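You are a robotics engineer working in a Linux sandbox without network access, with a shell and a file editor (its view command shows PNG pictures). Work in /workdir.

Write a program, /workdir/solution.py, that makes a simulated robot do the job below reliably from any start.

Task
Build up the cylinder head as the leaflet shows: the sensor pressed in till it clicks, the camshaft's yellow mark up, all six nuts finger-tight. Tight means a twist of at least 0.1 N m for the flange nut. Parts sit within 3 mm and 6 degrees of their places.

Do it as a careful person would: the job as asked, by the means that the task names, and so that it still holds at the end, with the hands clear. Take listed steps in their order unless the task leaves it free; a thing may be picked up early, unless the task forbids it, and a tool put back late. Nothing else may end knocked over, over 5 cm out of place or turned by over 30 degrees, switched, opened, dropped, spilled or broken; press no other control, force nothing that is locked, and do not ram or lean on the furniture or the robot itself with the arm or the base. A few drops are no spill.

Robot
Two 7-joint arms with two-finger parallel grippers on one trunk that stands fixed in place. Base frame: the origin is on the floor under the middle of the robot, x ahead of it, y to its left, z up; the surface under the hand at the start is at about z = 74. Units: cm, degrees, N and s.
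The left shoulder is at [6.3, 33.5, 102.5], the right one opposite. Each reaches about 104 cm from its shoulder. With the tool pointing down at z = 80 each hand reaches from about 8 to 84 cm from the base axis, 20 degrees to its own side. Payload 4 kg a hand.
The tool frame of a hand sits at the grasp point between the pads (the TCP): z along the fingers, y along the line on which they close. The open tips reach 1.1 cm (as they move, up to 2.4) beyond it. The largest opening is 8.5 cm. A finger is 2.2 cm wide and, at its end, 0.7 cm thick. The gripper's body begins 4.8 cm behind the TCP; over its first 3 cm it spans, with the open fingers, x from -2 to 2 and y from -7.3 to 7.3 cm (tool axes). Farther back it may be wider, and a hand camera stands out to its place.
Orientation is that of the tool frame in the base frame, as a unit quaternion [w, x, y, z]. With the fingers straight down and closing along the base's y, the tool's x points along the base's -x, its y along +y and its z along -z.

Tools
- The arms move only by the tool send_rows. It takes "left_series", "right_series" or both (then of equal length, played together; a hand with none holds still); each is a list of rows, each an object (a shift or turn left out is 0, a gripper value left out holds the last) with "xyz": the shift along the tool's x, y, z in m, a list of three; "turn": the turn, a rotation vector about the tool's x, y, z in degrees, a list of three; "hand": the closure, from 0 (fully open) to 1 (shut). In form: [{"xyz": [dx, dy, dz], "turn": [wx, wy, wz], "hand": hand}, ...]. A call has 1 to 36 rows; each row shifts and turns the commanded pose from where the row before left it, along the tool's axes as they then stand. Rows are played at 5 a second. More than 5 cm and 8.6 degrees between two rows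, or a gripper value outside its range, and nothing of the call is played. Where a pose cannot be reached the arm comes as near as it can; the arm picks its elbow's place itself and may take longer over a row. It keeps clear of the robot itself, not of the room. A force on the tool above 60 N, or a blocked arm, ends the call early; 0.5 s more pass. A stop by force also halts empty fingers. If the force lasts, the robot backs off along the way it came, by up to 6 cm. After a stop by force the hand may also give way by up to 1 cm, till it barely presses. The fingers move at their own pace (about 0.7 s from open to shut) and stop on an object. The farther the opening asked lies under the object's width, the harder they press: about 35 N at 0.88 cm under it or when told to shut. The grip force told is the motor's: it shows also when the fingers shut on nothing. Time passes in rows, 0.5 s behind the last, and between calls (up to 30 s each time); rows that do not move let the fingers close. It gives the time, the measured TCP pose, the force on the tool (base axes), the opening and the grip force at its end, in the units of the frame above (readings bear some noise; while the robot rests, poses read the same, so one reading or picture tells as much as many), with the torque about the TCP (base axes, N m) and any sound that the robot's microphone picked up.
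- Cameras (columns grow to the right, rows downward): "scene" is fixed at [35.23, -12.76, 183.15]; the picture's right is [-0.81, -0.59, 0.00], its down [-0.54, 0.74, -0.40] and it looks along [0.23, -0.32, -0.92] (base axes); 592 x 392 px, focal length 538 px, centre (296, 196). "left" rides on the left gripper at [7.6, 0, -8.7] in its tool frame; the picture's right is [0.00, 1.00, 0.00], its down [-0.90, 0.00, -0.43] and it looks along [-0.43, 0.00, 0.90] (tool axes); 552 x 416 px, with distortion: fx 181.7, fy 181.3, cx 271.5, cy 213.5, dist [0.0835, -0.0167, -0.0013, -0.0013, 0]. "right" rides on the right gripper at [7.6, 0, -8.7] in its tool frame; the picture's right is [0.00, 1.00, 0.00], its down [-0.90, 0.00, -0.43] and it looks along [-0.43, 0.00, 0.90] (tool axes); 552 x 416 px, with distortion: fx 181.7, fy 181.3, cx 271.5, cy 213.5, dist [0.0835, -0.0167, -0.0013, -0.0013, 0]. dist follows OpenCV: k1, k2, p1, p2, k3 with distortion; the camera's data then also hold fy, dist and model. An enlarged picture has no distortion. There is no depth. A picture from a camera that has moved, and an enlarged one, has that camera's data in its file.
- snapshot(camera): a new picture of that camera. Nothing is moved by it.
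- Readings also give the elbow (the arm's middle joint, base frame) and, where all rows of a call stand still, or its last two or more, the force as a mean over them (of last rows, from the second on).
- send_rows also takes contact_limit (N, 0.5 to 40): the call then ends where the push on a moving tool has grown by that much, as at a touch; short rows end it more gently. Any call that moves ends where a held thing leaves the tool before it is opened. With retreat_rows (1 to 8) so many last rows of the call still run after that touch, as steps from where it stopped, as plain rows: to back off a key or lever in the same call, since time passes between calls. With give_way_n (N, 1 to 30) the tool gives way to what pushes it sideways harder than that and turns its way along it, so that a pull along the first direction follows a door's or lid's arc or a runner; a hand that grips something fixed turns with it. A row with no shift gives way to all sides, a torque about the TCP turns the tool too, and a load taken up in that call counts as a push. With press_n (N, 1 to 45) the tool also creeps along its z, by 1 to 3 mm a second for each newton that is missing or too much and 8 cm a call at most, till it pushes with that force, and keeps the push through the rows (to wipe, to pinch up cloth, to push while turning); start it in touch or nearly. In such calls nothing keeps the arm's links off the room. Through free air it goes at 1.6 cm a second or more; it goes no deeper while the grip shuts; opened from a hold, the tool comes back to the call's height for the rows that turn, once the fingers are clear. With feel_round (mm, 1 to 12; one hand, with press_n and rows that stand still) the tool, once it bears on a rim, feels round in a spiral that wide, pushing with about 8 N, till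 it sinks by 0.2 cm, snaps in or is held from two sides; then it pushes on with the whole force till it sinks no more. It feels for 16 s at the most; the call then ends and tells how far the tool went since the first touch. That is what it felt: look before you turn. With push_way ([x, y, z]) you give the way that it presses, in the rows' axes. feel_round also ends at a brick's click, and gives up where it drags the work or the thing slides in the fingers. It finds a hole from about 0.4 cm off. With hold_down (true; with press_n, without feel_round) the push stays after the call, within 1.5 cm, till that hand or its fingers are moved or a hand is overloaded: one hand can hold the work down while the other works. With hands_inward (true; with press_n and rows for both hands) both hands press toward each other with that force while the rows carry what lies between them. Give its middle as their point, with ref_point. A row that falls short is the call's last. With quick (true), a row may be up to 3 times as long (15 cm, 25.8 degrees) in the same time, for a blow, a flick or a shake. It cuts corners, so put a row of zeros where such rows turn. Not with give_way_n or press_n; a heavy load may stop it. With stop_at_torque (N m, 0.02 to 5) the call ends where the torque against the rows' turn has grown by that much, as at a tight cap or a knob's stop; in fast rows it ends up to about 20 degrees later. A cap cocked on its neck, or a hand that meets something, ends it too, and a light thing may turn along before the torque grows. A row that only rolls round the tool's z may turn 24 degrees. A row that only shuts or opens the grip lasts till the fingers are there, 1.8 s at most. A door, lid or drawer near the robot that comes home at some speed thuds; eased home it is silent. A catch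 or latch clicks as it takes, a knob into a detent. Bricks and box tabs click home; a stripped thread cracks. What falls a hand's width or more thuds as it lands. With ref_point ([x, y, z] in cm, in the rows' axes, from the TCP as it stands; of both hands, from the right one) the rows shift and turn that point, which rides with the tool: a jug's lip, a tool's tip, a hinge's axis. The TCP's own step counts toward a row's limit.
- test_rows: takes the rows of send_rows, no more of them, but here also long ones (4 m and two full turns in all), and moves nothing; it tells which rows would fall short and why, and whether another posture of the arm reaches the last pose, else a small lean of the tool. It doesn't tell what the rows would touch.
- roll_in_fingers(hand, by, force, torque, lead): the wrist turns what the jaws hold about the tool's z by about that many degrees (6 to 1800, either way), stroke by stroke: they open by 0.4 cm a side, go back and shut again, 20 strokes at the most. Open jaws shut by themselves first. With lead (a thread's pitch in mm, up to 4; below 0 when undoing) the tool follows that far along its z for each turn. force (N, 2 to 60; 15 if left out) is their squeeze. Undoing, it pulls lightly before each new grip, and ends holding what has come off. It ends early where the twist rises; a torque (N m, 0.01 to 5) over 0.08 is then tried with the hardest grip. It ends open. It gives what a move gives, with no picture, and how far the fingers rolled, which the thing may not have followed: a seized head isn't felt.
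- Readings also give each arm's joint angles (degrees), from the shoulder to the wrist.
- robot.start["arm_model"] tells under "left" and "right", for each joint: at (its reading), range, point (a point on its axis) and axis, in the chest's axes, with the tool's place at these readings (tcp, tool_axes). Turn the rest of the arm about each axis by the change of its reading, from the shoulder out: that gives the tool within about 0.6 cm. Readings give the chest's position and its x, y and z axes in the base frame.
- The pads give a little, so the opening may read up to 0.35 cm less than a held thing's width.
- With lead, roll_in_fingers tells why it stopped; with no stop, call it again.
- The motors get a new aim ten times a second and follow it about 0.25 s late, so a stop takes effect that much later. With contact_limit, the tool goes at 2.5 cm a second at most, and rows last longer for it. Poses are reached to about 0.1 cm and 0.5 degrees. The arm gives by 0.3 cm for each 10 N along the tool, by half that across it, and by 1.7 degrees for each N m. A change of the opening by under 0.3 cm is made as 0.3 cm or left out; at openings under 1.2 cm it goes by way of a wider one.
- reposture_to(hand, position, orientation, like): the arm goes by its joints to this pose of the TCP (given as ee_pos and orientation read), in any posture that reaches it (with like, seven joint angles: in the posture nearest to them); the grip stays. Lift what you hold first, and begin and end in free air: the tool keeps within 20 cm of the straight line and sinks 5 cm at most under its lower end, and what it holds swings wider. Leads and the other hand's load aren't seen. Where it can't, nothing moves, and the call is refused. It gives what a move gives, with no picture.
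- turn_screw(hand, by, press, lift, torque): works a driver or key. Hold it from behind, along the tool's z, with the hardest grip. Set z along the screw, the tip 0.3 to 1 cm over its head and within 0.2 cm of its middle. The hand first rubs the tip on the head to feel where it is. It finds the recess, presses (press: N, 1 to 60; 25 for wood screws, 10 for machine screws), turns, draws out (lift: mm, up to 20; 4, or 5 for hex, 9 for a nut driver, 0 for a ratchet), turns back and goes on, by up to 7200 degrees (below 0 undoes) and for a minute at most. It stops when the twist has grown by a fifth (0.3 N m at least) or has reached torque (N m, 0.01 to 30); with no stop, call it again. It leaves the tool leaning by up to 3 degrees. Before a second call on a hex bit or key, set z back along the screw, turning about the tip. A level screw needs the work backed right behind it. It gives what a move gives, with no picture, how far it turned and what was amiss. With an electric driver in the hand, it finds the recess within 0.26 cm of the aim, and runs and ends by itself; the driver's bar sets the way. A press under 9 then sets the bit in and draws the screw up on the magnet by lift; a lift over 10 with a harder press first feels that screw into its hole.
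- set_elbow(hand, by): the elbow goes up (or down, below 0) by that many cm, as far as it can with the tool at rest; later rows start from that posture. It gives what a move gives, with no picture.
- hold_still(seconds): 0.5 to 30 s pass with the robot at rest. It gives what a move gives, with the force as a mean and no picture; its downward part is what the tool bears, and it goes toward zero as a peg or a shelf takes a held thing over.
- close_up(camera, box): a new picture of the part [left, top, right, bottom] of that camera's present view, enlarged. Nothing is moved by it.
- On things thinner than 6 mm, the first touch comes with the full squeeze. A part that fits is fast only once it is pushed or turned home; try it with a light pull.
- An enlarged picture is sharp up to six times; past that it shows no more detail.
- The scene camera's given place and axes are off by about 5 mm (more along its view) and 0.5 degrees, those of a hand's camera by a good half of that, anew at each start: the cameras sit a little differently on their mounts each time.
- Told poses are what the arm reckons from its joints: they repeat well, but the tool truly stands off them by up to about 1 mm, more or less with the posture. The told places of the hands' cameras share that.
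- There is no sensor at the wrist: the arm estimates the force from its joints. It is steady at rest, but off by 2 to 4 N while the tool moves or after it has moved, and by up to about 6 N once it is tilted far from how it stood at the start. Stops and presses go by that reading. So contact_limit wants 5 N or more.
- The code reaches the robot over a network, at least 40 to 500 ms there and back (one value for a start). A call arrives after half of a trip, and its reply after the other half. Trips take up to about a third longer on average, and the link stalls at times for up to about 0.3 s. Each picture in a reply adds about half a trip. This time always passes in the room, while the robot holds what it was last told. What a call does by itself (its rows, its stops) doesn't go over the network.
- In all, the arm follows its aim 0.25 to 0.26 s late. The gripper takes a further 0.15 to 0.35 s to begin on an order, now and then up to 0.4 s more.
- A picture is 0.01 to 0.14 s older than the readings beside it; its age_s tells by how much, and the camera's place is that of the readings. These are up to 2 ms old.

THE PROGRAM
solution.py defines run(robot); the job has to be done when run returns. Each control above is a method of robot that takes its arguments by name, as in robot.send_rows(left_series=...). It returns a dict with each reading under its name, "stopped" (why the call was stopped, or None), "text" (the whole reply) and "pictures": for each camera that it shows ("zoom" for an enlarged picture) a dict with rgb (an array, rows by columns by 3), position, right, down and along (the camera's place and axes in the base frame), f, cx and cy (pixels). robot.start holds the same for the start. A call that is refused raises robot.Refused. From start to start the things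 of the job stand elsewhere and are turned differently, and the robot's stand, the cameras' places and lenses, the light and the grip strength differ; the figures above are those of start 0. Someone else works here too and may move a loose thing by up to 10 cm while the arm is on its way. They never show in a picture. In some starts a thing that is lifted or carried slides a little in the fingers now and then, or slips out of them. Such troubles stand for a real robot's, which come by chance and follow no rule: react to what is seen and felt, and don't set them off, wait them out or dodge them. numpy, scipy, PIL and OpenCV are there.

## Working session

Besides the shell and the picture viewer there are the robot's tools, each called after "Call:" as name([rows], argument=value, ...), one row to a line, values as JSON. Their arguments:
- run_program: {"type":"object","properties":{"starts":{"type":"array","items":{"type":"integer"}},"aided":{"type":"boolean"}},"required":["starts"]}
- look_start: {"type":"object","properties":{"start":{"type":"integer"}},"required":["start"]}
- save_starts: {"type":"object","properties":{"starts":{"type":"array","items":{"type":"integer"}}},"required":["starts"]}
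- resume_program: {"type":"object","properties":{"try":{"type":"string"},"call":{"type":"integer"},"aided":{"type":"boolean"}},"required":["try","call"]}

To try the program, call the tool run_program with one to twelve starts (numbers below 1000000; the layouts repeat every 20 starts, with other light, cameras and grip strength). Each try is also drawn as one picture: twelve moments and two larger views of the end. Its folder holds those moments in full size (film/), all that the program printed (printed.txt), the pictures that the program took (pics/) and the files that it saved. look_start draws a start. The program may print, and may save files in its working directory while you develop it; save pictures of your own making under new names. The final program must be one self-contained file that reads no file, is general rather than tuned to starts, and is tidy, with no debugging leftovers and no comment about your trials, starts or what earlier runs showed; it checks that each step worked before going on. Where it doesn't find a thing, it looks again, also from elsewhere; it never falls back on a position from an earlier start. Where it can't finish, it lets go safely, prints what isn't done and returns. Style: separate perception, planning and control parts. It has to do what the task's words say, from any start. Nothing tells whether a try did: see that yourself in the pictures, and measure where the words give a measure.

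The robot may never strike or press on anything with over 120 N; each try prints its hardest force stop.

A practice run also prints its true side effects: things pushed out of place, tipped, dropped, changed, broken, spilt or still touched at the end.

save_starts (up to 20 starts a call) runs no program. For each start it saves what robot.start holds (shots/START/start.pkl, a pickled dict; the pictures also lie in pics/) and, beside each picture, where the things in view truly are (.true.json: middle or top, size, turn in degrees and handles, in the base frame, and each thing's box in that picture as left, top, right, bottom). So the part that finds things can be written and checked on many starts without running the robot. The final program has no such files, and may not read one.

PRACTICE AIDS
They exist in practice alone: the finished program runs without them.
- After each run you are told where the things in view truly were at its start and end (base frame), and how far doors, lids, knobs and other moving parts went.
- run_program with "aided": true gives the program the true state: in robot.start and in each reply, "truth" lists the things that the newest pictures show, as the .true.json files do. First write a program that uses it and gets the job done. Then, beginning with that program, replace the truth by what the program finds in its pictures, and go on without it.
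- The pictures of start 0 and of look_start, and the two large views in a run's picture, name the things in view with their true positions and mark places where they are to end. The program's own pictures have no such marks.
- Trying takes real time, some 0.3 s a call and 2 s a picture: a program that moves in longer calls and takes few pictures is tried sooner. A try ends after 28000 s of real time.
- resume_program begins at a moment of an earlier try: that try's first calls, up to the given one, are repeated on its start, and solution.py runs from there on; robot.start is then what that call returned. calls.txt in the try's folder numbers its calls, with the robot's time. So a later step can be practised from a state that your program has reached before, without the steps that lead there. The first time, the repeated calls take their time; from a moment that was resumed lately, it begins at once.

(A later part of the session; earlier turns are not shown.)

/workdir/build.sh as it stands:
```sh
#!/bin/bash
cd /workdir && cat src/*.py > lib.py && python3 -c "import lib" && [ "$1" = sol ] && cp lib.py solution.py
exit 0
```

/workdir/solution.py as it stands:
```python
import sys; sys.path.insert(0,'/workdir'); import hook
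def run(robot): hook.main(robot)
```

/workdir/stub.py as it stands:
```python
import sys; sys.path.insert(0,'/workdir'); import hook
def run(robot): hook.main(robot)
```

```bash
cd /workdir; cat src/25_scene.py src/27_checks.py
```

```text
# ======================================================================================
# Perception: the things on the bench
# ======================================================================================

BENCH_HEIGHT = 74.0
LEAST_SUPPORT, FAIR_SUPPORT, GOOD_SUPPORT = 0.38, 0.49, 0.58
TIPPINGS = np.array([turn(Y, pitch) @ turn(X, roll) for pitch in range(-20, 21, 2) for roll in range(-20, 21, 2)])


def camera_pose(picture):
    axes = np.array([picture["right"], picture["down"], picture["along"]]).T
    return pose_of(Rotation.from_matrix(axes).as_matrix(), picture["position"])


def swivelled(kind, pose, yaws):
    """The pose, turned by each yaw about the upright through the thing's middle."""
    middle = shift(*carry(pose, kind.middle))
    return [middle @ turn(Z, yaw) @ inverse(middle) @ pose for yaw in yaws]


def distinct(matches, count, apart=(3, 40)):
    """The best matches whose poses differ by more than that distance or angle."""
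    kept = []
    for match in sorted(matches, key=lambda match: -match[0]):
        if len(kept) < count and all(np.any(np.array(gap_between(match[1], other[1])) > apart) for other in kept):
            kept.append(match)
    return kept


def bench_points(view, level):
    """The points of the bench's top that the view shows bare."""
    bare = view.looks[BENCH] > np.delete(view.looks, [BENCH, STEEL], 0).max(0)
    patches = blobs(cv2.morphologyEx(np.uint8(bare), cv2.MORPH_OPEN, disc(3)), 1500)
    pixels = np.vstack([np.zeros((0, 2)), *(patch[::3] for patch in patches)])
    return view.at_height(pixels[view.rays(pixels)[:, 2] < -0.2], level)


def inside(outline, point):
    """How far the point lies inside a convex outline on the bench."""
    return cv2.pointPolygonTest(outline, (float(point[0]), float(point[1])), True)


def find_large(view, kind, spots, yaws, fits_in):
    """Finds a large thing that stands near one of the spots, turned by one of yaws(spot)."""
    gains = gains_over(view, np.where(view.blocked, UNKNOWN, BENCH))
    matches = [match_colours(view, gains, kind.body, [moved(turn(Z, yaw), spot) for yaw in yaws(spot)], 9)[0]
               for spot in spots]
    things = [Thing(kind, np.eye(4), 0.0)]
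    for _, pose in distinct([match for match in matches if fits_in(match[1])], 6, (4, 15)):
        for _ in range(2):
            _, pose = match_colours(view, gains, kind.body, swivelled(kind, pose, range(-8, 9, 2)), 3, 80)[0]
        fit = fit_edges(view, kind.body, pose, pose, (0.7, 0.7, 0.4, 0.1, 0.1, 2))
        things.append(Thing(kind, fit.pose, fit.support))
    return max(things, key=lambda thing: thing.support)


def find_head(view):
    """The head, which stands on the bench and faces the robot; None where it is not seen."""
    points = bench_points(view, BENCH_HEIGHT)
    points = points[np.hypot(*points[:, :2].T) < 125]
    if len(points) < 100:
        return None
    bench = cv2.convexHull(np.float32(points[:, :2]))
    spots = [np.array([x, y, BENCH_HEIGHT]) for x in range(0, 106, 13) for y in range(-91, 92, 13)
             if inside(bench, (x, y)) > 0 and np.hypot(x, y) < 105]
    head = find_large(view, HEAD, spots, lambda spot: heading(spot) - 90 + np.arange(-72, 73, 12),
                      lambda pose: inside(bench, pose[:3, 3]) > 5)
    return head if head.support > 0.5 else None


def find_leaflet(view, head):
    """The leaflet, which stands behind the head and faces it; None where it is not seen."""
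    spots = carry(head.pose, [(x, y, 0) for x in range(-26, 27, 13) for y in (22, 35)])
    leaflet = find_large(view, LEAFLET, spots, lambda spot: heading(head.pose[:3, 0]) + np.arange(-30, 31, 10),
                         lambda pose: True)
    return leaflet if leaflet.support > 0.5 else None


def is_tipped(pose):
    return np.abs(pose[2, :3]).max() < np.cos(np.radians(1.5))


def stands_out(view, gains, thing):
    """Whether the thing's silhouette differs from the background; of a standing adjuster, its top."""
    body = thing.body
    if thing.kind is ADJUSTER and thing.pose[2, 2] > 0.9:
        body = body.only([-2, -1])
    region = view.mask(body)
    judged = region & gains.any(0)
    return judged.sum() > 0.35 * region.sum() and np.mean(gains[UNKNOWN, judged] > 1) > 0.6


def rule_out(thing, other):
    """Whether the two cannot both be there."""
    if thing.kind is other.kind and thing.kind not in SMALL_KINDS:
        return True
    apart = np.linalg.norm(thing.middle - other.middle)
    return apart < 1.0 or (apart < thing.kind.radius + other.kind.radius and (
        thing.body.contains(other.skin, -0.25).any() or other.body.contains(thing.skin, -0.25).any()))


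def marked_roll(view, pose):
    """The camshaft's pose, rolled so that its mark falls where the view shows yellow and its cams on edges."""
    red, green, blue = cv2.split(np.float32(view.rgb) + 6)
    yellow = np.float32((green > 2.1 * blue) & (green > 0.65 * red))
    yellow = cv2.GaussianBlur(yellow, (0, 0), 0.3 * view.scale(pose[:3, 3]))
    mark = CAMSHAFT.body.only(CAMSHAFT.body.materials == BRASS)
    rolled = [pose @ turn(X, roll) for roll in sorted(range(-180, 180, 4), key=abs)]
    matches = distinct([(yellow[view.mask(mark.at(pose))].sum(), pose) for pose in rolled], 2, (3, 50))
    fits = [fit_edges(view, CAMSHAFT.body, pose, pose, (0.1, 0.1, 0.1, 5, 0.3, 0.3), coarse=False)
            for score, pose in matches if score >= 0.5 * matches[0][0]]
    return max(fits, key=lambda fit: fit.support).pose


class Scene:
    """What is known of the bench: the fixtures, the loose parts and those that are fitted."""

    def __init__(self, head):
        self.head, self.fixtures = head, [head]
        self.loose, self.fitted, self.clutter = [], [], []
        self.flat = Relief(head.pose @ shift(-80, -40), 0.1, np.full((900, 1650), self.level, np.float32))
        self.bare = Relief(self.flat.frame, 1.0, np.zeros((90, 165), np.uint8))
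        self.bench = np.float32(carry(head.pose, lifted(rectangle(both(20), both(10)), 0, 2))[:, :2])
        self.lay_ground()

    @property
    def level(self):
        return self.head.pose[2, 3]

    def lay_ground(self):
        """Maps the tops of all that stays in place. Beyond the bench's sides and back it puts walls."""
        ground = self.flat.raised_by(*(thing.body for thing in self.fixtures))
        self.footing = ground.widened(-0.2)
        corners = np.int32(ground.cells(lifted(self.bench, self.level, 2)))
        free = cv2.fillConvexPoly(np.zeros(ground.heights.shape, np.uint8), corners, 1)
        free[:int(ground.cells(carry(self.head.pose, -7 * Y))[1]), corners[:, 0].min():corners[:, 0].max()] = 1
        self.ground = ground.raised_by(*self.clutter)
        np.maximum(self.ground.heights, self.level + 14, out=self.ground.heights, where=free == 0)

    def things(self, but=None):
        return [thing for thing in (*self.fixtures, *self.fitted, *self.loose) if thing is not but]

    def screen(self, but=None):
        return join(*(thing.body for thing in self.things(but)))

    def one(self, kind):
        return next((thing for thing in self.things() if thing.kind is kind), None)

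    def lacks(self, seats):
        """Whether fewer loose parts of some kind are known than there are empty seats for them."""
        needed = Counter(seat.kind for seat in seats if not seat.thing)
        return bool(needed - Counter(thing.kind for thing in self.loose if thing.support > FAIR_SUPPORT))

    def inland(self, points):
        """How far each point lies inside the bench's known outline."""
        sides = unit(np.roll(self.bench, -1, 0) - self.bench)[:, ::-1] * [-1, 1]
        return (points[..., :2] @ sides.T - np.sum(sides * self.bench, 1)).min(-1)

    def note_bench(self, view):
        """Adds what the view shows bare to what is known of the bench's top."""
        seen, cells = self.bare.heights, np.int32(np.round(self.bare.cells(bench_points(view, self.level))))
        cells = cells[np.all((cells >= 0) & (cells < seen.shape[::-1]), 1)]
        seen[cells[:, 1], cells[:, 0]] = 1
        for whole in blobs(cv2.morphologyEx(seen, cv2.MORPH_CLOSE, disc(2)), 100)[:1]:
            self.bench = cv2.convexHull(np.float32(np.vstack([self.bare.points(whole)[:, :2], self.bench])))[:, 0]

    def gains(self, view, known):
        """The colour gains over the flat tops of the bench and of these things."""
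        rows, columns = np.mgrid[2:view.size[1]:4, 2:view.size[0]:4]
        on_bench = self.inland(view.at_height(np.dstack([columns, rows]), self.level)) > 0.3
        background = cv2.resize(np.uint8(np.where(on_bench, BENCH, UNKNOWN)), tuple(view.size),
                                interpolation=cv2.INTER_NEAREST)
        view.paint(background, join(*(thing.body for thing in known)))
        plain = np.uint8(np.isin(background, (BENCH, WOOD, PLATE)) & ~view.blocked)
        background[cv2.erode(plain, disc(1 + 0.08 * view.scale_at_height(self.level))) == 0] = UNKNOWN
        return gains_over(view, background)

    def resting_poses(self, view, kind, pose):
        """The poses near that one, seen at the same place, in which the thing may rest."""
        def along_ray(pose, rise):
            middle = carry(pose, kind.middle)
            return moved(pose, view.at_height(view.project(middle), middle[2] + rise) - middle)

        def dropped(pose, tippings):
            for _ in range(3):
                middle = shift(*carry(pose, kind.middle))
                tipped = middle @ tippings @ inverse(middle) @ pose
                gaps = self.footing.clearance(tipped, kind.skin)
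                best = np.argmax(gaps - 0.3 * np.sqrt(1 - np.minimum(tippings[:, 2, 2], 1)))
                if abs(gaps[best]) < 0.1:
                    overhangs = self.ground.clearance([middle], [0 * Z])[0] > 0.4 + np.ptp(carry(pose, kind.skin)[:, 2]) / 2
                    return [] if overhangs and len(tippings) == 1 else [along_ray(tipped[best], -gaps[best])]
                pose = along_ray(pose, -gaps[best])
            return []

        lowest = carry(pose, kind.skin)[:, 2].min()
        on_bench = along_ray(pose, self.level - lowest)
        if kind in WOODEN_KINDS:
            return [on_bench]
        poses = [resting for start in (on_bench, along_ray(on_bench, PLATE_TOP), pose)
                 for tippings in (np.eye(4)[None], TIPPINGS)[kind is CAMSHAFT:] for resting in dropped(start, tippings)]
        return [pose for _, pose in distinct([(-index, pose) for index, pose in enumerate(poses)], 3, (0.3, 3))]

    def settle(self, view, kind, pose, leeway, screen, coarse=True):
        """Fits the thing to the view's edges; a tipped thing is free to tip further."""
        frame = moved(turn(Z, heading(pose[:3, 0])), carry(pose, kind.middle))
        tipping = (0.15, 3, 3) if is_tipped(pose) else (0.01, 0.02, 0.02)
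        swivel = 15 if kind is NUT and coarse else leeway * 30 / kind.radius
        if kind is CAMSHAFT:
            rough = fit_edges(view, kind.body, pose, frame, (2 * leeway, leeway, 0.15, 0.01, 1, 1), screen, coarse)
            pose, tipping, coarse = marked_roll(view, rough.pose), (0.15, 5, 1), False
            frame = moved(frame, carry(pose, kind.middle) - frame[:3, 3])
        fit = fit_edges(view, kind.body, pose, frame, (leeway, leeway, *tipping, swivel), screen, coarse)
        return Thing(kind, fit.pose, fit.support, fit.samples)

    def recognise(self, view, gains, kinds, patch):
        """The thing of one of these kinds that best explains a patch of the picture, or None."""
        screen = join(*(thing.body for thing in self.fixtures))
        ray = unit(view.rays(patch[len(patch) // 2]))
        enter, leave = screen.crossings([view.eye], [ray])
        level = max([self.level, *(view.eye[2] + ray[2] * enter[leave > enter])]) if kinds[0].radius < 4 else self.level
        spot = view.at_height(patch.mean(0), level + 0.8) - 0.8 * Z
        size = np.linalg.norm(patch - patch.mean(0), axis=1).max() / view.scale(spot)
        matches = []
        for kind in [kind for kind in kinds if kind.radius < 4 * size]:
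            reach = abs(size - kind.radius) + 0.15 * kind.radius + 0.5
            for rest, like in kind.rests:
                poses = [kind.laid(rest, yaw, spot) for yaw in range(0, 360 // like, 15 if kind.radius < 5 else 6)]
                found = match_colours(view, gains, kind.body, poses, reach, 22 + 2 * kind.radius)
                matches += [(*match, kind) for match in distinct(found, 2)]
        matches.sort(key=lambda match: -match[0])
        rivals = []
        for score, pose, kind in matches[:6]:
            if score < max(0.6 * matches[0][0], 0.25 * kind.radius ** 2):
                continue
            _, pose = match_colours(view, gains, kind.body, swivelled(kind, pose, range(-6, 7, 3)), 0.5, 70)[0]
            for resting in self.resting_poses(view, kind, pose):
                thing = self.settle(view, kind, resting, 0.12 + 0.015 * kind.radius, screen)
                if thing.support > LEAST_SUPPORT and stands_out(view, gains, thing):
                    rivals.append((thing, 0.7 * score / matches[0][0] - 0.03 * is_tipped(resting) - 0.2 * (resting[2, 2] < -0.5)))
        most = max([20, *(thing.evidence for thing, _ in rivals)])
        return max(rivals, key=lambda rival: rival[1] + 0.5 * rival[0].evidence / most, default=[None])[0]

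    def shows(self, view, thing):
        """Whether the view shows enough of the thing to judge by."""
        points = thing.skin[np.linspace(0, len(thing.kind.skin) - 1, 60, dtype=int)]
        points = points[view.holds(view.project(points))]
        column, row = np.int32(view.project(points)).T
        points = points[~view.blocked[row, column]]
        if len(points) < {CAMSHAFT: 58, **dict.fromkeys(WOODEN_KINDS, 40)}.get(thing.kind, 52):
            return False
        enter, leave = self.head.body.crossings(points, unit(view.eye - points), 0.1)
        return np.sum(~np.any(leave > np.maximum(enter, 0), 1)) > 35

    def observe(self, view, kinds, afresh=None):
        """Brings the beliefs about things of these kinds in line with the view."""
        beliefs, doubted = self.fixtures if kinds is WOODEN_KINDS else self.loose, []
        for thing in [thing for thing in beliefs if thing.kind in kinds and self.shows(view, thing)]:
            again = self.settle(view, thing.kind, thing.pose, 0.1, self.screen(but=thing), False)
            if again.support < max(GOOD_SUPPORT, thing.support - 0.1) or thing is afresh:
                beliefs.remove(thing)
                doubted.append(thing)
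            thing.support, thing.samples = again.support, again.samples
            thing.pose = again.pose if again.support > GOOD_SUPPORT else thing.pose
        gains = self.gains(view, self.things() if kinds is SMALL_KINDS else self.fixtures)
        scale = view.scale_at_height(self.level)
        odd = np.uint8(gains[WOOD if kinds is WOODEN_KINDS else UNKNOWN] > 1.2)
        odd = cv2.morphologyEx(odd, cv2.MORPH_CLOSE, disc(1))
        regions = [view.mask(thing.body) & gains.any(0) for thing in doubted]
        doubted = [thing for thing, region in zip(doubted, regions)
                   if thing.support > GOOD_SUPPORT or odd[region].sum() >= 0.15 * region.sum()]
        while True:
            wanted = [kind for kind in kinds if kind in SMALL_KINDS or not self.one(kind)]
            solid = cv2.morphologyEx(odd, cv2.MORPH_OPEN, disc(0.3 * scale))
            patches = wanted and blobs(solid, 0.5 * (scale * min(kind.radius for kind in wanted) ** 0.7) ** 2)
            if not patches:
                break
            thing = self.recognise(view, gains, wanted, patches[0])
            covered = thing and view.mask(thing.body, 0.2 * scale)
            if thing and np.any(solid[covered]) and self.shows(view, thing):
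                rivals = [thing, *(other for other in beliefs + doubted if rule_out(thing, other))]
                beliefs[:], doubted = ([other for other in some if other not in rivals] for some in (beliefs, doubted))
                beliefs.append(max(rivals, key=lambda rival: rival.evidence))
                gains[:, covered], odd[covered] = 0, 0
            else:
                odd[patches[0][:, 1], patches[0][:, 0]] = 0
        beliefs += doubted

    def unexplained(self, view, thickness):
        """The patches of the view, at least so thick, that nothing known explains, as points on the bench."""
        odd = np.uint8(self.gains(view, self.things())[UNKNOWN] > 1.2)
        odd = cv2.morphologyEx(odd, cv2.MORPH_OPEN, disc(thickness / 2 * view.scale_at_height(self.level)))
        return [view.at_height(patch, self.level) for patch in blobs(odd, 12)]

    def note_clutter(self, view):
        """Takes every bulky thing that is not known for a tall obstacle."""
        for patch in self.unexplained(view, 4.5):
            corners = cv2.boxPoints(cv2.minAreaRect(np.float32(patch[:, :2])))
            self.clutter.append(prism("dark", corners, self.level, self.level + 24))

    def relief(self):
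        """The tops of everything, in coarse cells."""
        return self.ground.raised_by(*(thing.body for thing in (*self.fitted, *self.loose))).coarser(4)

    def relief_around(self, kind, pose):
        """In fine cells, the tops that fingers have to mind at a part in that pose."""
        middle = carry(pose, kind.middle)
        others = [thing.body for thing in (*self.fitted, *self.loose) if thing.kind is not kind
                  or (kind is not CAMSHAFT and np.linalg.norm(thing.middle - middle) > 0.8)]
        return self.ground.around(middle, 16).raised_by(*others).hollowed(kind.body.at(pose))


# ======================================================================================
# Perception: the head from close by, and the parts in the hand and in their seats
# ======================================================================================

def head_near(view, scene, point, leeway, screen=None):
    """The head's pose as the view shows it near that point."""
    frame = pose_of(scene.head.pose[:3, :3], point)
    screens = [thing.body for thing in (*scene.fitted, *scene.loose)] + ([screen] if screen else [])
    fit = fit_edges(view, HEAD.body, scene.head.pose, frame, (leeway, leeway, 0.02, 0.02, 0.02, 2 * leeway),
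                    join(*screens) if screens else None, leeway > 0.1)
    return fit if fit.support > 0.45 else Fit(scene.head.pose)


def lying_pose(view, scene, thing):
    """Fits a loose part anew, from close by. It gives None where it is no longer there."""
    frame = shift(*thing.middle)
    fit = fit_edges(view, thing.kind.body, thing.pose, frame,
                    (0.12, 0.12, 0.005, 0.05, 0.05, 4 / thing.kind.radius), scene.screen(but=thing))
    if fit.samples < 30:
        return thing.pose
    return fit.pose if fit.support > LEAST_SUPPORT else None


def held_pose(view, tool, load):
    """Fits the part between the pads, and tells whether it has slid along them or swivelled on them."""
    contact = tool @ shift(z=1.6) @ turn(Y, angle_about(Y, Z, -tool[2, :3]))
    swivel, roll = 8 / max(1.0, load.kind.radius / 3), 5 if load.kind is CAMSHAFT else 0.7
    steady, free = (fit_edges(view, load.kind.body, tool @ load.pose, contact, spread) for spread in (
        (0.06, 0.04, 0.02, 0.7, 0.15 * load.kind.radius, 0.7), (0.25, 0.04, 0.4, roll, swivel, roll)))
    fit = free if free.support > steady.support + 0.1 else steady
    held = Thing(load.kind, inverse(tool) @ fit.pose, fit.support)
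    return held, fit is free or np.linalg.norm(held.middle - load.middle) > 0.16 + 0.06 * load.kind.radius


def seated_pose(view, scene, thing):
    """Fits a part that has been put into its seat: first as if it sat well, then more freely."""
    head = head_near(view, scene, thing.middle, 0.1).pose @ inverse(scene.head.pose)
    pose = marked_roll(view, head @ thing.pose) if thing.kind is CAMSHAFT else head @ thing.pose
    swing, spin = 2 / thing.kind.radius, 8 if thing.kind is NUT else 2 / thing.kind.radius
    tight = np.array([0.04, 0.04, 0.15, 2 if thing.kind is CAMSHAFT else swing, swing, spin])
    well, loosely = (fit_edges(view, thing.kind.body, pose, pose @ shift(*thing.kind.middle), spread,
                               scene.screen(but=thing)) for spread in (tight, np.maximum(tight, [0.4, 0.4, 0.6, *[8 * swing] * 3])))
    fit = loosely if loosely.support > well.support + 0.12 else well
    return Thing(thing.kind, inverse(head) @ fit.pose, fit.support)
```

```bash
cd /workdir; cat src/30_reach.py src/35_routes.py src/40_arm.py src/15_kinds.py
```

```text
# ======================================================================================
# Planning: what the arms can reach
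# ======================================================================================

class Reach:
    """An arm's posture for a pose of its tool, with the elbow straight above the shoulder's line."""

    MOST_BEND = 114
    SWIVEL = np.radians(25)     # how far the elbow may truly stand to either side

    def __init__(self, start, side):
        chest = pose_of(np.array(start["chest axes"]).T, start["chest position"])
        model = start["arm_model"][side]
        joints, tcp = carry(chest, model["point"]), carry(chest, model["tcp"])
        self.sign = -np.sign(model["axis"][0][2])
        self.shoulder = np.array([*joints[0, :2], joints[1, 2]])
        self.upper, self.lower, self.tool = (
            np.linalg.norm(a - b) for a, b in ((joints[1], joints[3]), (joints[3], joints[5]), (joints[5], tcp)))
        self.longest = self.upper + self.lower - 0.5

    def wrist(self, poses):
        return poses[..., :3, 3] - self.tool * poses[..., :3, 2]

    def posture(self, poses):
        """The wrist's distance, the forearm's direction, the wrist's bend in the arm's plane and
        at worst, and the twist of the last joint."""
        wrist, fingers_way = self.wrist(poses), poses[..., :3, 2]
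        distance = np.linalg.norm(wrist - self.shoulder, axis=-1)
        out = unit(wrist - self.shoulder)
        hinge = unit(np.cross(Z, out))
        along = np.clip((self.upper ** 2 - self.lower ** 2 + distance ** 2) / (2 * distance),
                        -self.upper, self.upper)[..., None]
        elbow = self.shoulder + along * out + np.sqrt(self.upper ** 2 - along ** 2) * np.cross(out, hinge)
        forearm = unit(wrist - elbow)
        below = np.cross(hinge, forearm)
        dip = np.arctan2(np.sum(fingers_way * below, -1), np.sum(fingers_way * forearm, -1))
        raised = np.maximum(np.radians(20) - dip, 0)[..., None]
        bend_axis = np.cross(np.cos(raised) * forearm - np.sin(raised) * below, fingers_way)
        twist = np.arctan2(-np.sum(bend_axis * poses[..., :3, 0], -1), -np.sum(bend_axis * poses[..., :3, 1], -1))
        sideways = np.tan(self.SWIVEL) * np.linalg.norm(np.cross(forearm, out), axis=-1, keepdims=True) * hinge
        bend = np.maximum(*(angle_between(forearm + side, fingers_way) for side in both(sideways)))
        return distance, forearm, np.degrees(dip), bend, np.degrees(twist)

    def twist(self, pose):
        return self.posture(pose)[4]

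    def strain(self, poses):
        """How awkward each pose is for the arm; infinite where it is out of reach."""
        distance, _, dip, bend, twist = self.posture(poses)
        strain = (np.maximum(distance - self.longest + 2, 0) / 4 + (twist / 170) ** 4
                  + np.maximum(25 - dip, 0) / 30 + np.maximum(bend - self.MOST_BEND + 8, 0) / 16)
        fine = (distance < self.longest) & (distance > 28) & (dip > 0) & (bend < self.MOST_BEND) & (np.abs(twist) < 148)
        return np.where(fine, strain, np.inf)

    def leaned_in(self, pose):
        """The pose, leaned about its TCP as little as brings it within reach."""
        for _ in range(40):
            distance, forearm, _, bend, _ = self.posture(pose)
            excess = max(np.degrees((distance - self.longest) / self.tool), (bend - self.MOST_BEND) / 2)
            if excess < 0:
                break
            lean = turn(np.cross(pose[:3, 2], forearm), min(excess + 0.05, 5))
            pose = pose_of(lean[:3, :3] @ pose[:3, :3], pose[:3, 3])
        return pose

    def swing(self, start, goal, start_twist, count=32):
        """Poses on the straight line from start to goal that keep the last joint in its range."""
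        axis = np.cross(start[:3, 2], goal[:3, 2])
        lean, goal_twist = angle_between(start[:3, 2], goal[:3, 2]), self.twist(goal)
        start_twist += wrapped(self.twist(start) - start_twist)
        poses = []
        for part in np.linspace(0, 1, count + 1):
            pose = pose_of(turn(axis, lean * part)[:3, :3] @ start[:3, :3],
                           start[:3, 3] + part * (goal[:3, 3] - start[:3, 3]))
            pose = pose @ turn(Z, start_twist + part * (goal_twist - start_twist) - self.twist(pose))
            poses.append(pose)
        return np.array(poses)

    def parking(self):
        side = np.sign(self.shoulder[1])
        return pointing_down(self.shoulder + [14, 28 * side, 9], 63 * side)

    def viewpoint(self, target, height):
        """A pose from which the camera sees the target, from as nearly above as the arm reaches."""
        out = unit((target - self.shoulder) * [1, 1, 0])
        for back in np.arange(0, 80, 2.0):
            lean = 12 + np.degrees(np.arctan2(back, height)) / 2 + min(back, 12)
            tool = pointing_down((0, 0, 0), heading(out)) @ turn(Y, lean)
            pose = moved(tool, target + height * Z - back * out - carry(tool, CAMERA_MOUNT[:3, 3]))
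            if np.linalg.norm(self.wrist(pose) - self.shoulder) < self.longest - 1:
                break
        return pose, back


# ======================================================================================
# Planning: the ways between poses, and where to look from
# ======================================================================================

def arched(heights):
    """The lowest arch over the heights: it rises and falls but once, without dents."""
    index = np.arange(len(heights))
    first, last, here = index[:, None, None], index[:, None], index
    share = (here - first) / np.maximum(last - first, 1)
    chords = heights[first] * (1 - share) + heights[last] * share
    return np.where((first <= here) & (here <= last), chords, 0).max((0, 1))


def route(reach, relief, skin, start, goal, twist):
    """Three legs from start to goal: straight up, across above the tops, and straight down."""
    line = reach.swing(start, goal, twist)
    rises = np.zeros(len(line))
    for _ in range(4):
        poses = np.array([reach.leaned_in(pose) for pose in raised(line, rises[:, None] * Z)])
        lack = 2.0 - relief.widened(1.6).clearance(poses, skin)
        if lack.max() < 0.3:
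            break
        rises = arched(rises + np.maximum(lack, 0))
    return [start, poses[0]], poses, [poses[-1], reach.leaned_in(goal)]


def paced(poses, stride=4.7, sweep=8.2):
    """Poses along the same way, a row apart, with a gentle start and end."""
    steps = np.array([step_between(a, b) for a, b in zip(poses, poses[1:])])
    lengths = np.maximum(np.linalg.norm(steps[:, :3], axis=1) / stride,
                         np.linalg.norm(steps[:, 3:], axis=1) / sweep) + 1e-9
    marks = np.r_[0, np.cumsum(lengths)]
    speeds = np.ones(int(np.ceil(marks[-1] + 1)) if marks[-1] > 0.5 else 1)
    speeds[[0, -1]] = 0.5
    result = []
    for mark in np.cumsum(speeds) / speeds.sum() * marks[-1]:
        index = min(np.searchsorted(marks, mark, "right") - 1, len(steps) - 1)
        result.append(poses[index] @ nudge(steps[index] * (mark - marks[index]) / lengths[index]))
    return result


def lookout(reach, scene, thing, near, shunned=()):
    """The tool's pose, not far from `near`, from which the camera best sees the thing; or None."""
    target, nearest = thing.middle, 17 + 1.1 * thing.kind.radius
    slopes = [(0, 0), *((slant, yaw) for slant in (18, 30, 48) for yaw in range(0, 360, 30))]
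    sights = np.array([turn(Z, yaw) @ turn(Y, 180 - slant) for slant, yaw in slopes])
    points = thing.skin[np.linspace(0, len(thing.kind.skin) - 1, 30, dtype=int)]
    screen, costs, poses = scene.screen(but=thing), [], []
    for sight, (slant, _) in zip(sights, slopes):
        enter, leave = screen.crossings(points, unit(target - nearest * sight[:3, 2] - points), 0.1)
        hidden = np.mean(np.any((leave > enter) & (enter > 0), 1))
        again = sum(angle_between(sight[:3, 2], target - eye) < 25 for eye in shunned)
        for further in (0, 8, 20):
            for roll in range(0, 360, 30):
                poses.append(moved(sight, target) @ turn(Z, roll) @ shift(z=-nearest - further)
                             @ turn(Y, 15) @ shift(*-CAMERA_MOUNT[:3, 3]))
                costs.append(5 * hidden + ((slant - 26) / 30) ** 2 + further / 12 + 2 * again)
    poses = np.array(poses)
    costs += reach.strain(poses) + np.linalg.norm(poses[:, :3, 3] - near[:3, 3], axis=1) / 40
    costs += (3 - np.einsum("nij,ij->n", poses[:, :3, :3], near[:3, :3])) / 5
    order = np.argsort(costs)[:min(200, np.isfinite(costs).sum())]
    clear = scene.relief().widened(1.6).clearance(poses[order], GRIPPER_SKIN) > 1.5
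    return poses[order[clear][0]] if clear.any() else None


# ======================================================================================
# Control: the arms
# ======================================================================================

TOUCH = 6.0                 # the force that counts as a touch


class Trouble(Exception):
    """A step did not go as planned."""


def closure(opening):
    return float(np.clip(1 - opening / FULL_OPENING, 0, 1))


class Arm:
    """One arm with its gripper and its camera."""

    MOST_ROWS = 36

    def __init__(self, robot, side):
        self.robot, self.side = robot, side
        self.load = None        # the part that it holds, posed in the tool's frame
        self.sounds = []
        self.reach = Reach(robot.start, side)
        self.note(robot.start)
        self.lens = robot.start["pictures"][side]
        self.told_mount = self.mount = inverse(self.pose) @ camera_pose(self.lens)

    def note(self, reply):
        """Takes over the readings of a reply."""
        self.reply = reply
        w, x, y, z = self.read("orientation")
        self.pose = pose_of(Rotation.from_quat([x, y, z, w]).as_matrix(), self.read("ee_pos"))
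        self.opening = float(np.clip(self.read("width"), 0, FULL_OPENING))
        self.twist = self.reach.sign * self.read("joint angles")[6]
        self.sounds += [reply["heard"]] if reply.get("heard") else []
        if self.opening < 0.5:
            self.load = None

    def read(self, name):
        return self.reply[f"{self.side}_{name}"]

    def call(self, control, **arguments):
        """Works one of the robot's controls. It tells why that was cut short or refused, or None."""
        try:
            self.note(control(**arguments))
        except self.robot.Refused as refusal:
            return str(refusal)
        return self.reply["stopped"]

    def send(self, rows, **options):
        return self.call(self.robot.send_rows, **{f"{self.side}_series": rows}, **options)

    def follow(self, poses, opening=None, **options):
        """Takes the tool through the poses, one row for each. It tells why it stopped, or None."""
        steps = [step_between(a, b) for a, b in zip([self.pose, *poses], poses)]
        rows = [{"xyz": (step[:3] / 100).tolist(), "turn": step[3:].tolist()} for step in steps] + [{}]
        if opening is not None:
            rows[0]["hand"] = closure(opening)
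        for first in range(0, len(rows), self.MOST_ROWS):
            stop = self.send(rows[first:first + self.MOST_ROWS], **options)
            if stop:
                return stop
        return None

    def move(self, *poses):
        return self.follow(paced([self.pose, *map(self.reach.leaned_in, poses)]))

    def feel(self, *poses, stride=0.5):
        """Moves slowly through the poses until the tool touches something."""
        self.follow(paced([self.pose, *map(self.reach.leaned_in, poses)], stride, 2.0), contact_limit=TOUCH)

    def push_down(self, force, **options):
        """Presses straight down on what the tool touches."""
        self.send([{}] * 8, press_n=force, push_way=(-self.pose[2, :3]).tolist(), **options)

    def roll(self, by, lead, torque):
        """Turns what lies between the fingers, stroke by stroke. It tells why that stopped, or None."""
        return self.call(self.robot.roll_in_fingers, hand=self.side, by=by, lead=lead, torque=torque)

    def grip(self, opening):
        self.send([{"hand": closure(opening)}])

    def close_up(self, target, scale):
        """A picture of the target with about so many pixels for each cm, as far as the camera can."""
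        lens, size = self.lens, np.array(self.lens["rgb"].shape[1::-1])
        local = carry(inverse(self.pose @ self.mount), target)
        local[2] = max(local[2], 0.5 * np.linalg.norm(local))
        matrix = np.array([[lens["f"], 0, lens["cx"]], [0, lens["fy"], lens["cy"]], [0, 0, 1]])
        pixel = cv2.projectPoints(local[None], np.zeros(3), np.zeros(3), matrix, np.array(lens["dist"]))[0].ravel()
        half = size / 2 / np.clip(scale * local[2] / lens["f"], 1.15, 6)
        pixel = np.clip(pixel, half, size - half)
        box = [int(value) for value in (*(pixel - half), *(pixel + half))]
        picture = self.robot.close_up(camera=self.side, box=box)["pictures"]["zoom"]
        self.pose = camera_pose(picture) @ inverse(self.told_mount)
        return picture

    def view(self, target, scale):
        picture = self.close_up(target, scale)
        return View(picture, self.pose @ self.mount, join(fingers(self.opening), PALM).at(self.pose))

    def calibrate(self):
        """Finds out how the camera sits on the tool, from the open fingers."""
        if self.mount is self.told_mount:
            mount = true_mount(self.close_up(carry(self.pose, -0.5 * Z), 33), self.told_mount)
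            self.mount = self.mount if mount is None else mount


# --- What the program knows about each kind of thing.

@dataclass
class Pinch:
    """Two opposite faces of a part. The frame lies midway, with its y across them."""
    frame: np.ndarray
    width: float
    half: tuple             # how far the faces reach along the frame's x and z
    sweep: float = 360.0    # the leans about its y that differ from each other


@dataclass(eq=False)
class Kind:
    name: str
    body: Body
    middle: tuple           # centre of mass
    turns: int              # into how many equal steps a turn about its z leaves it alike
    rests: list             # the ways in which it can lie on a flat top, each with its like turns
    pinches: tuple = ()
    play: float = 0.7       # how far the fingers have to open to be free of it

    @cached_property
    def skin(self):
        return self.body.skin(0.5)

    @cached_property
    def radius(self):
        return np.linalg.norm(self.skin - self.middle, axis=1).max()

    def laid(self, rest, yaw, spot):
        """Its pose when it lies in that way, with its middle over the spot."""
        pose = turn(Z, yaw) @ rest @ shift(*-np.array(self.middle))
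        return moved(pose, np.add(spot, [0, 0, -carry(pose, self.body.points)[:, 2].min()]))


UPRIGHT, OVERTURNED, ON_SIDE, ENDWAYS = np.eye(4), turn(Y, 180), turn(Y, 90), turn(X, 90)
ANY_TURN = 16

ADJUSTER = Kind("lash adjuster", adjuster_body(), (0, 0, 1.7), ANY_TURN,
                [(UPRIGHT, ANY_TURN), (ON_SIDE, 1)],
                [Pinch(shift(z=1.5), 1.2, (0, 1.35), 181), Pinch(shift(z=3.16), 0.9, (0, 0.26), 181),
                 Pinch(shift(z=1.85) @ ENDWAYS, 3.5, (0.2, 0.2), 20)])
FOLLOWER = Kind("roller follower", follower_body(), (0, -0.1, 0.65), 1,
                [(UPRIGHT, 1), (ON_SIDE, 1), (turn(Y, -90), 1), (OVERTURNED @ turn(X, -7), 1)],
                [Pinch(shift(z=0.6) @ turn(Z, 90), 1.4, (2.9, 0.6)), Pinch(shift(z=0.4), 5.86, (0.7, 0.4)),
                 Pinch(shift(z=0.86) @ ENDWAYS, 1.72, (0.46, 0))])
SENSOR = Kind("sensor", sensor_body(), (0, 0, 1.0), ANY_TURN,
              [(UPRIGHT, ANY_TURN), (ON_SIDE, 1)],
              [Pinch(shift(z=1.25), 1.87, (0, 1.2), 181), Pinch(shift(z=0.97) @ ENDWAYS, 5.18, (0.4, 0.4), 20)])
CAMSHAFT = Kind("camshaft", camshaft_body(), (-2.5, 0, 0), 1, [(UPRIGHT, 1)], play=2.0)
CAP = Kind("bearing cap", cap_body(), (0, 0, 1.0), 2, [(UPRIGHT, 2), (ON_SIDE, 1), (OVERTURNED, 2)],
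           [Pinch(shift(z=0.9) @ turn(Z, 90), 1.8, (3.3, 0.9), 181), Pinch(shift(z=0.9), 6.6, (0.9, 0.9), 181)])
NUT = Kind("flange nut", nut_body(), (0, 0, 0.5), 6, [(UPRIGHT, 6), (OVERTURNED, 6), (turn(X, -101), 1)],
           [Pinch(shift(z=0.65), 1.3, (0.35, 0.45), 181), Pinch(shift(z=0.1) @ turn(Z, 90), 1.69, (0.1, 0.1), 181)])
SMALL_KINDS = (ADJUSTER, FOLLOWER, SENSOR, CAP, NUT)

HEAD = Kind("cylinder head", head_body(), (0, 0, 0), 1, [(UPRIGHT, 1)])
LEAFLET = Kind("leaflet", leaflet_body(), (0, 0, 0), 1, [(UPRIGHT, 1)])
TRAY = Kind("tray", tray_body(), (0, 0, 0), 1, [(UPRIGHT, 1)])
REST = Kind("camshaft rest", rest_body(), (0, 0, 0), 2, [(UPRIGHT, 2)])
BLOCK = Kind("block", block_body(), (0, 0, 0), 4, [(UPRIGHT, 4)])
WOODEN_KINDS = (TRAY, REST, BLOCK)


@dataclass(eq=False)
class Thing:
    kind: Kind
    pose: np.ndarray
    support: float = 1.0    # the share of its outline that the last picture bore out
    samples: int = 0        # how much of its outline that picture showed

    @property
    def evidence(self):
        """How much more of its outline lay on edges than chance would have it."""
        return self.samples * (self.support - 0.35)

    @property
    def body(self):
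        return self.kind.body.at(self.pose)

    @property
    def middle(self):
        return carry(self.pose, self.kind.middle)

    @property
    def skin(self):
        return carry(self.pose, self.kind.skin)
```

```bash
cd /workdir; ./build.sh; cp stub.py solution.py; cp -r src src_v4; python3 -m pyflakes lib.py 2>&1 | head
```

```text
python3.13: No module named pyflakes
```

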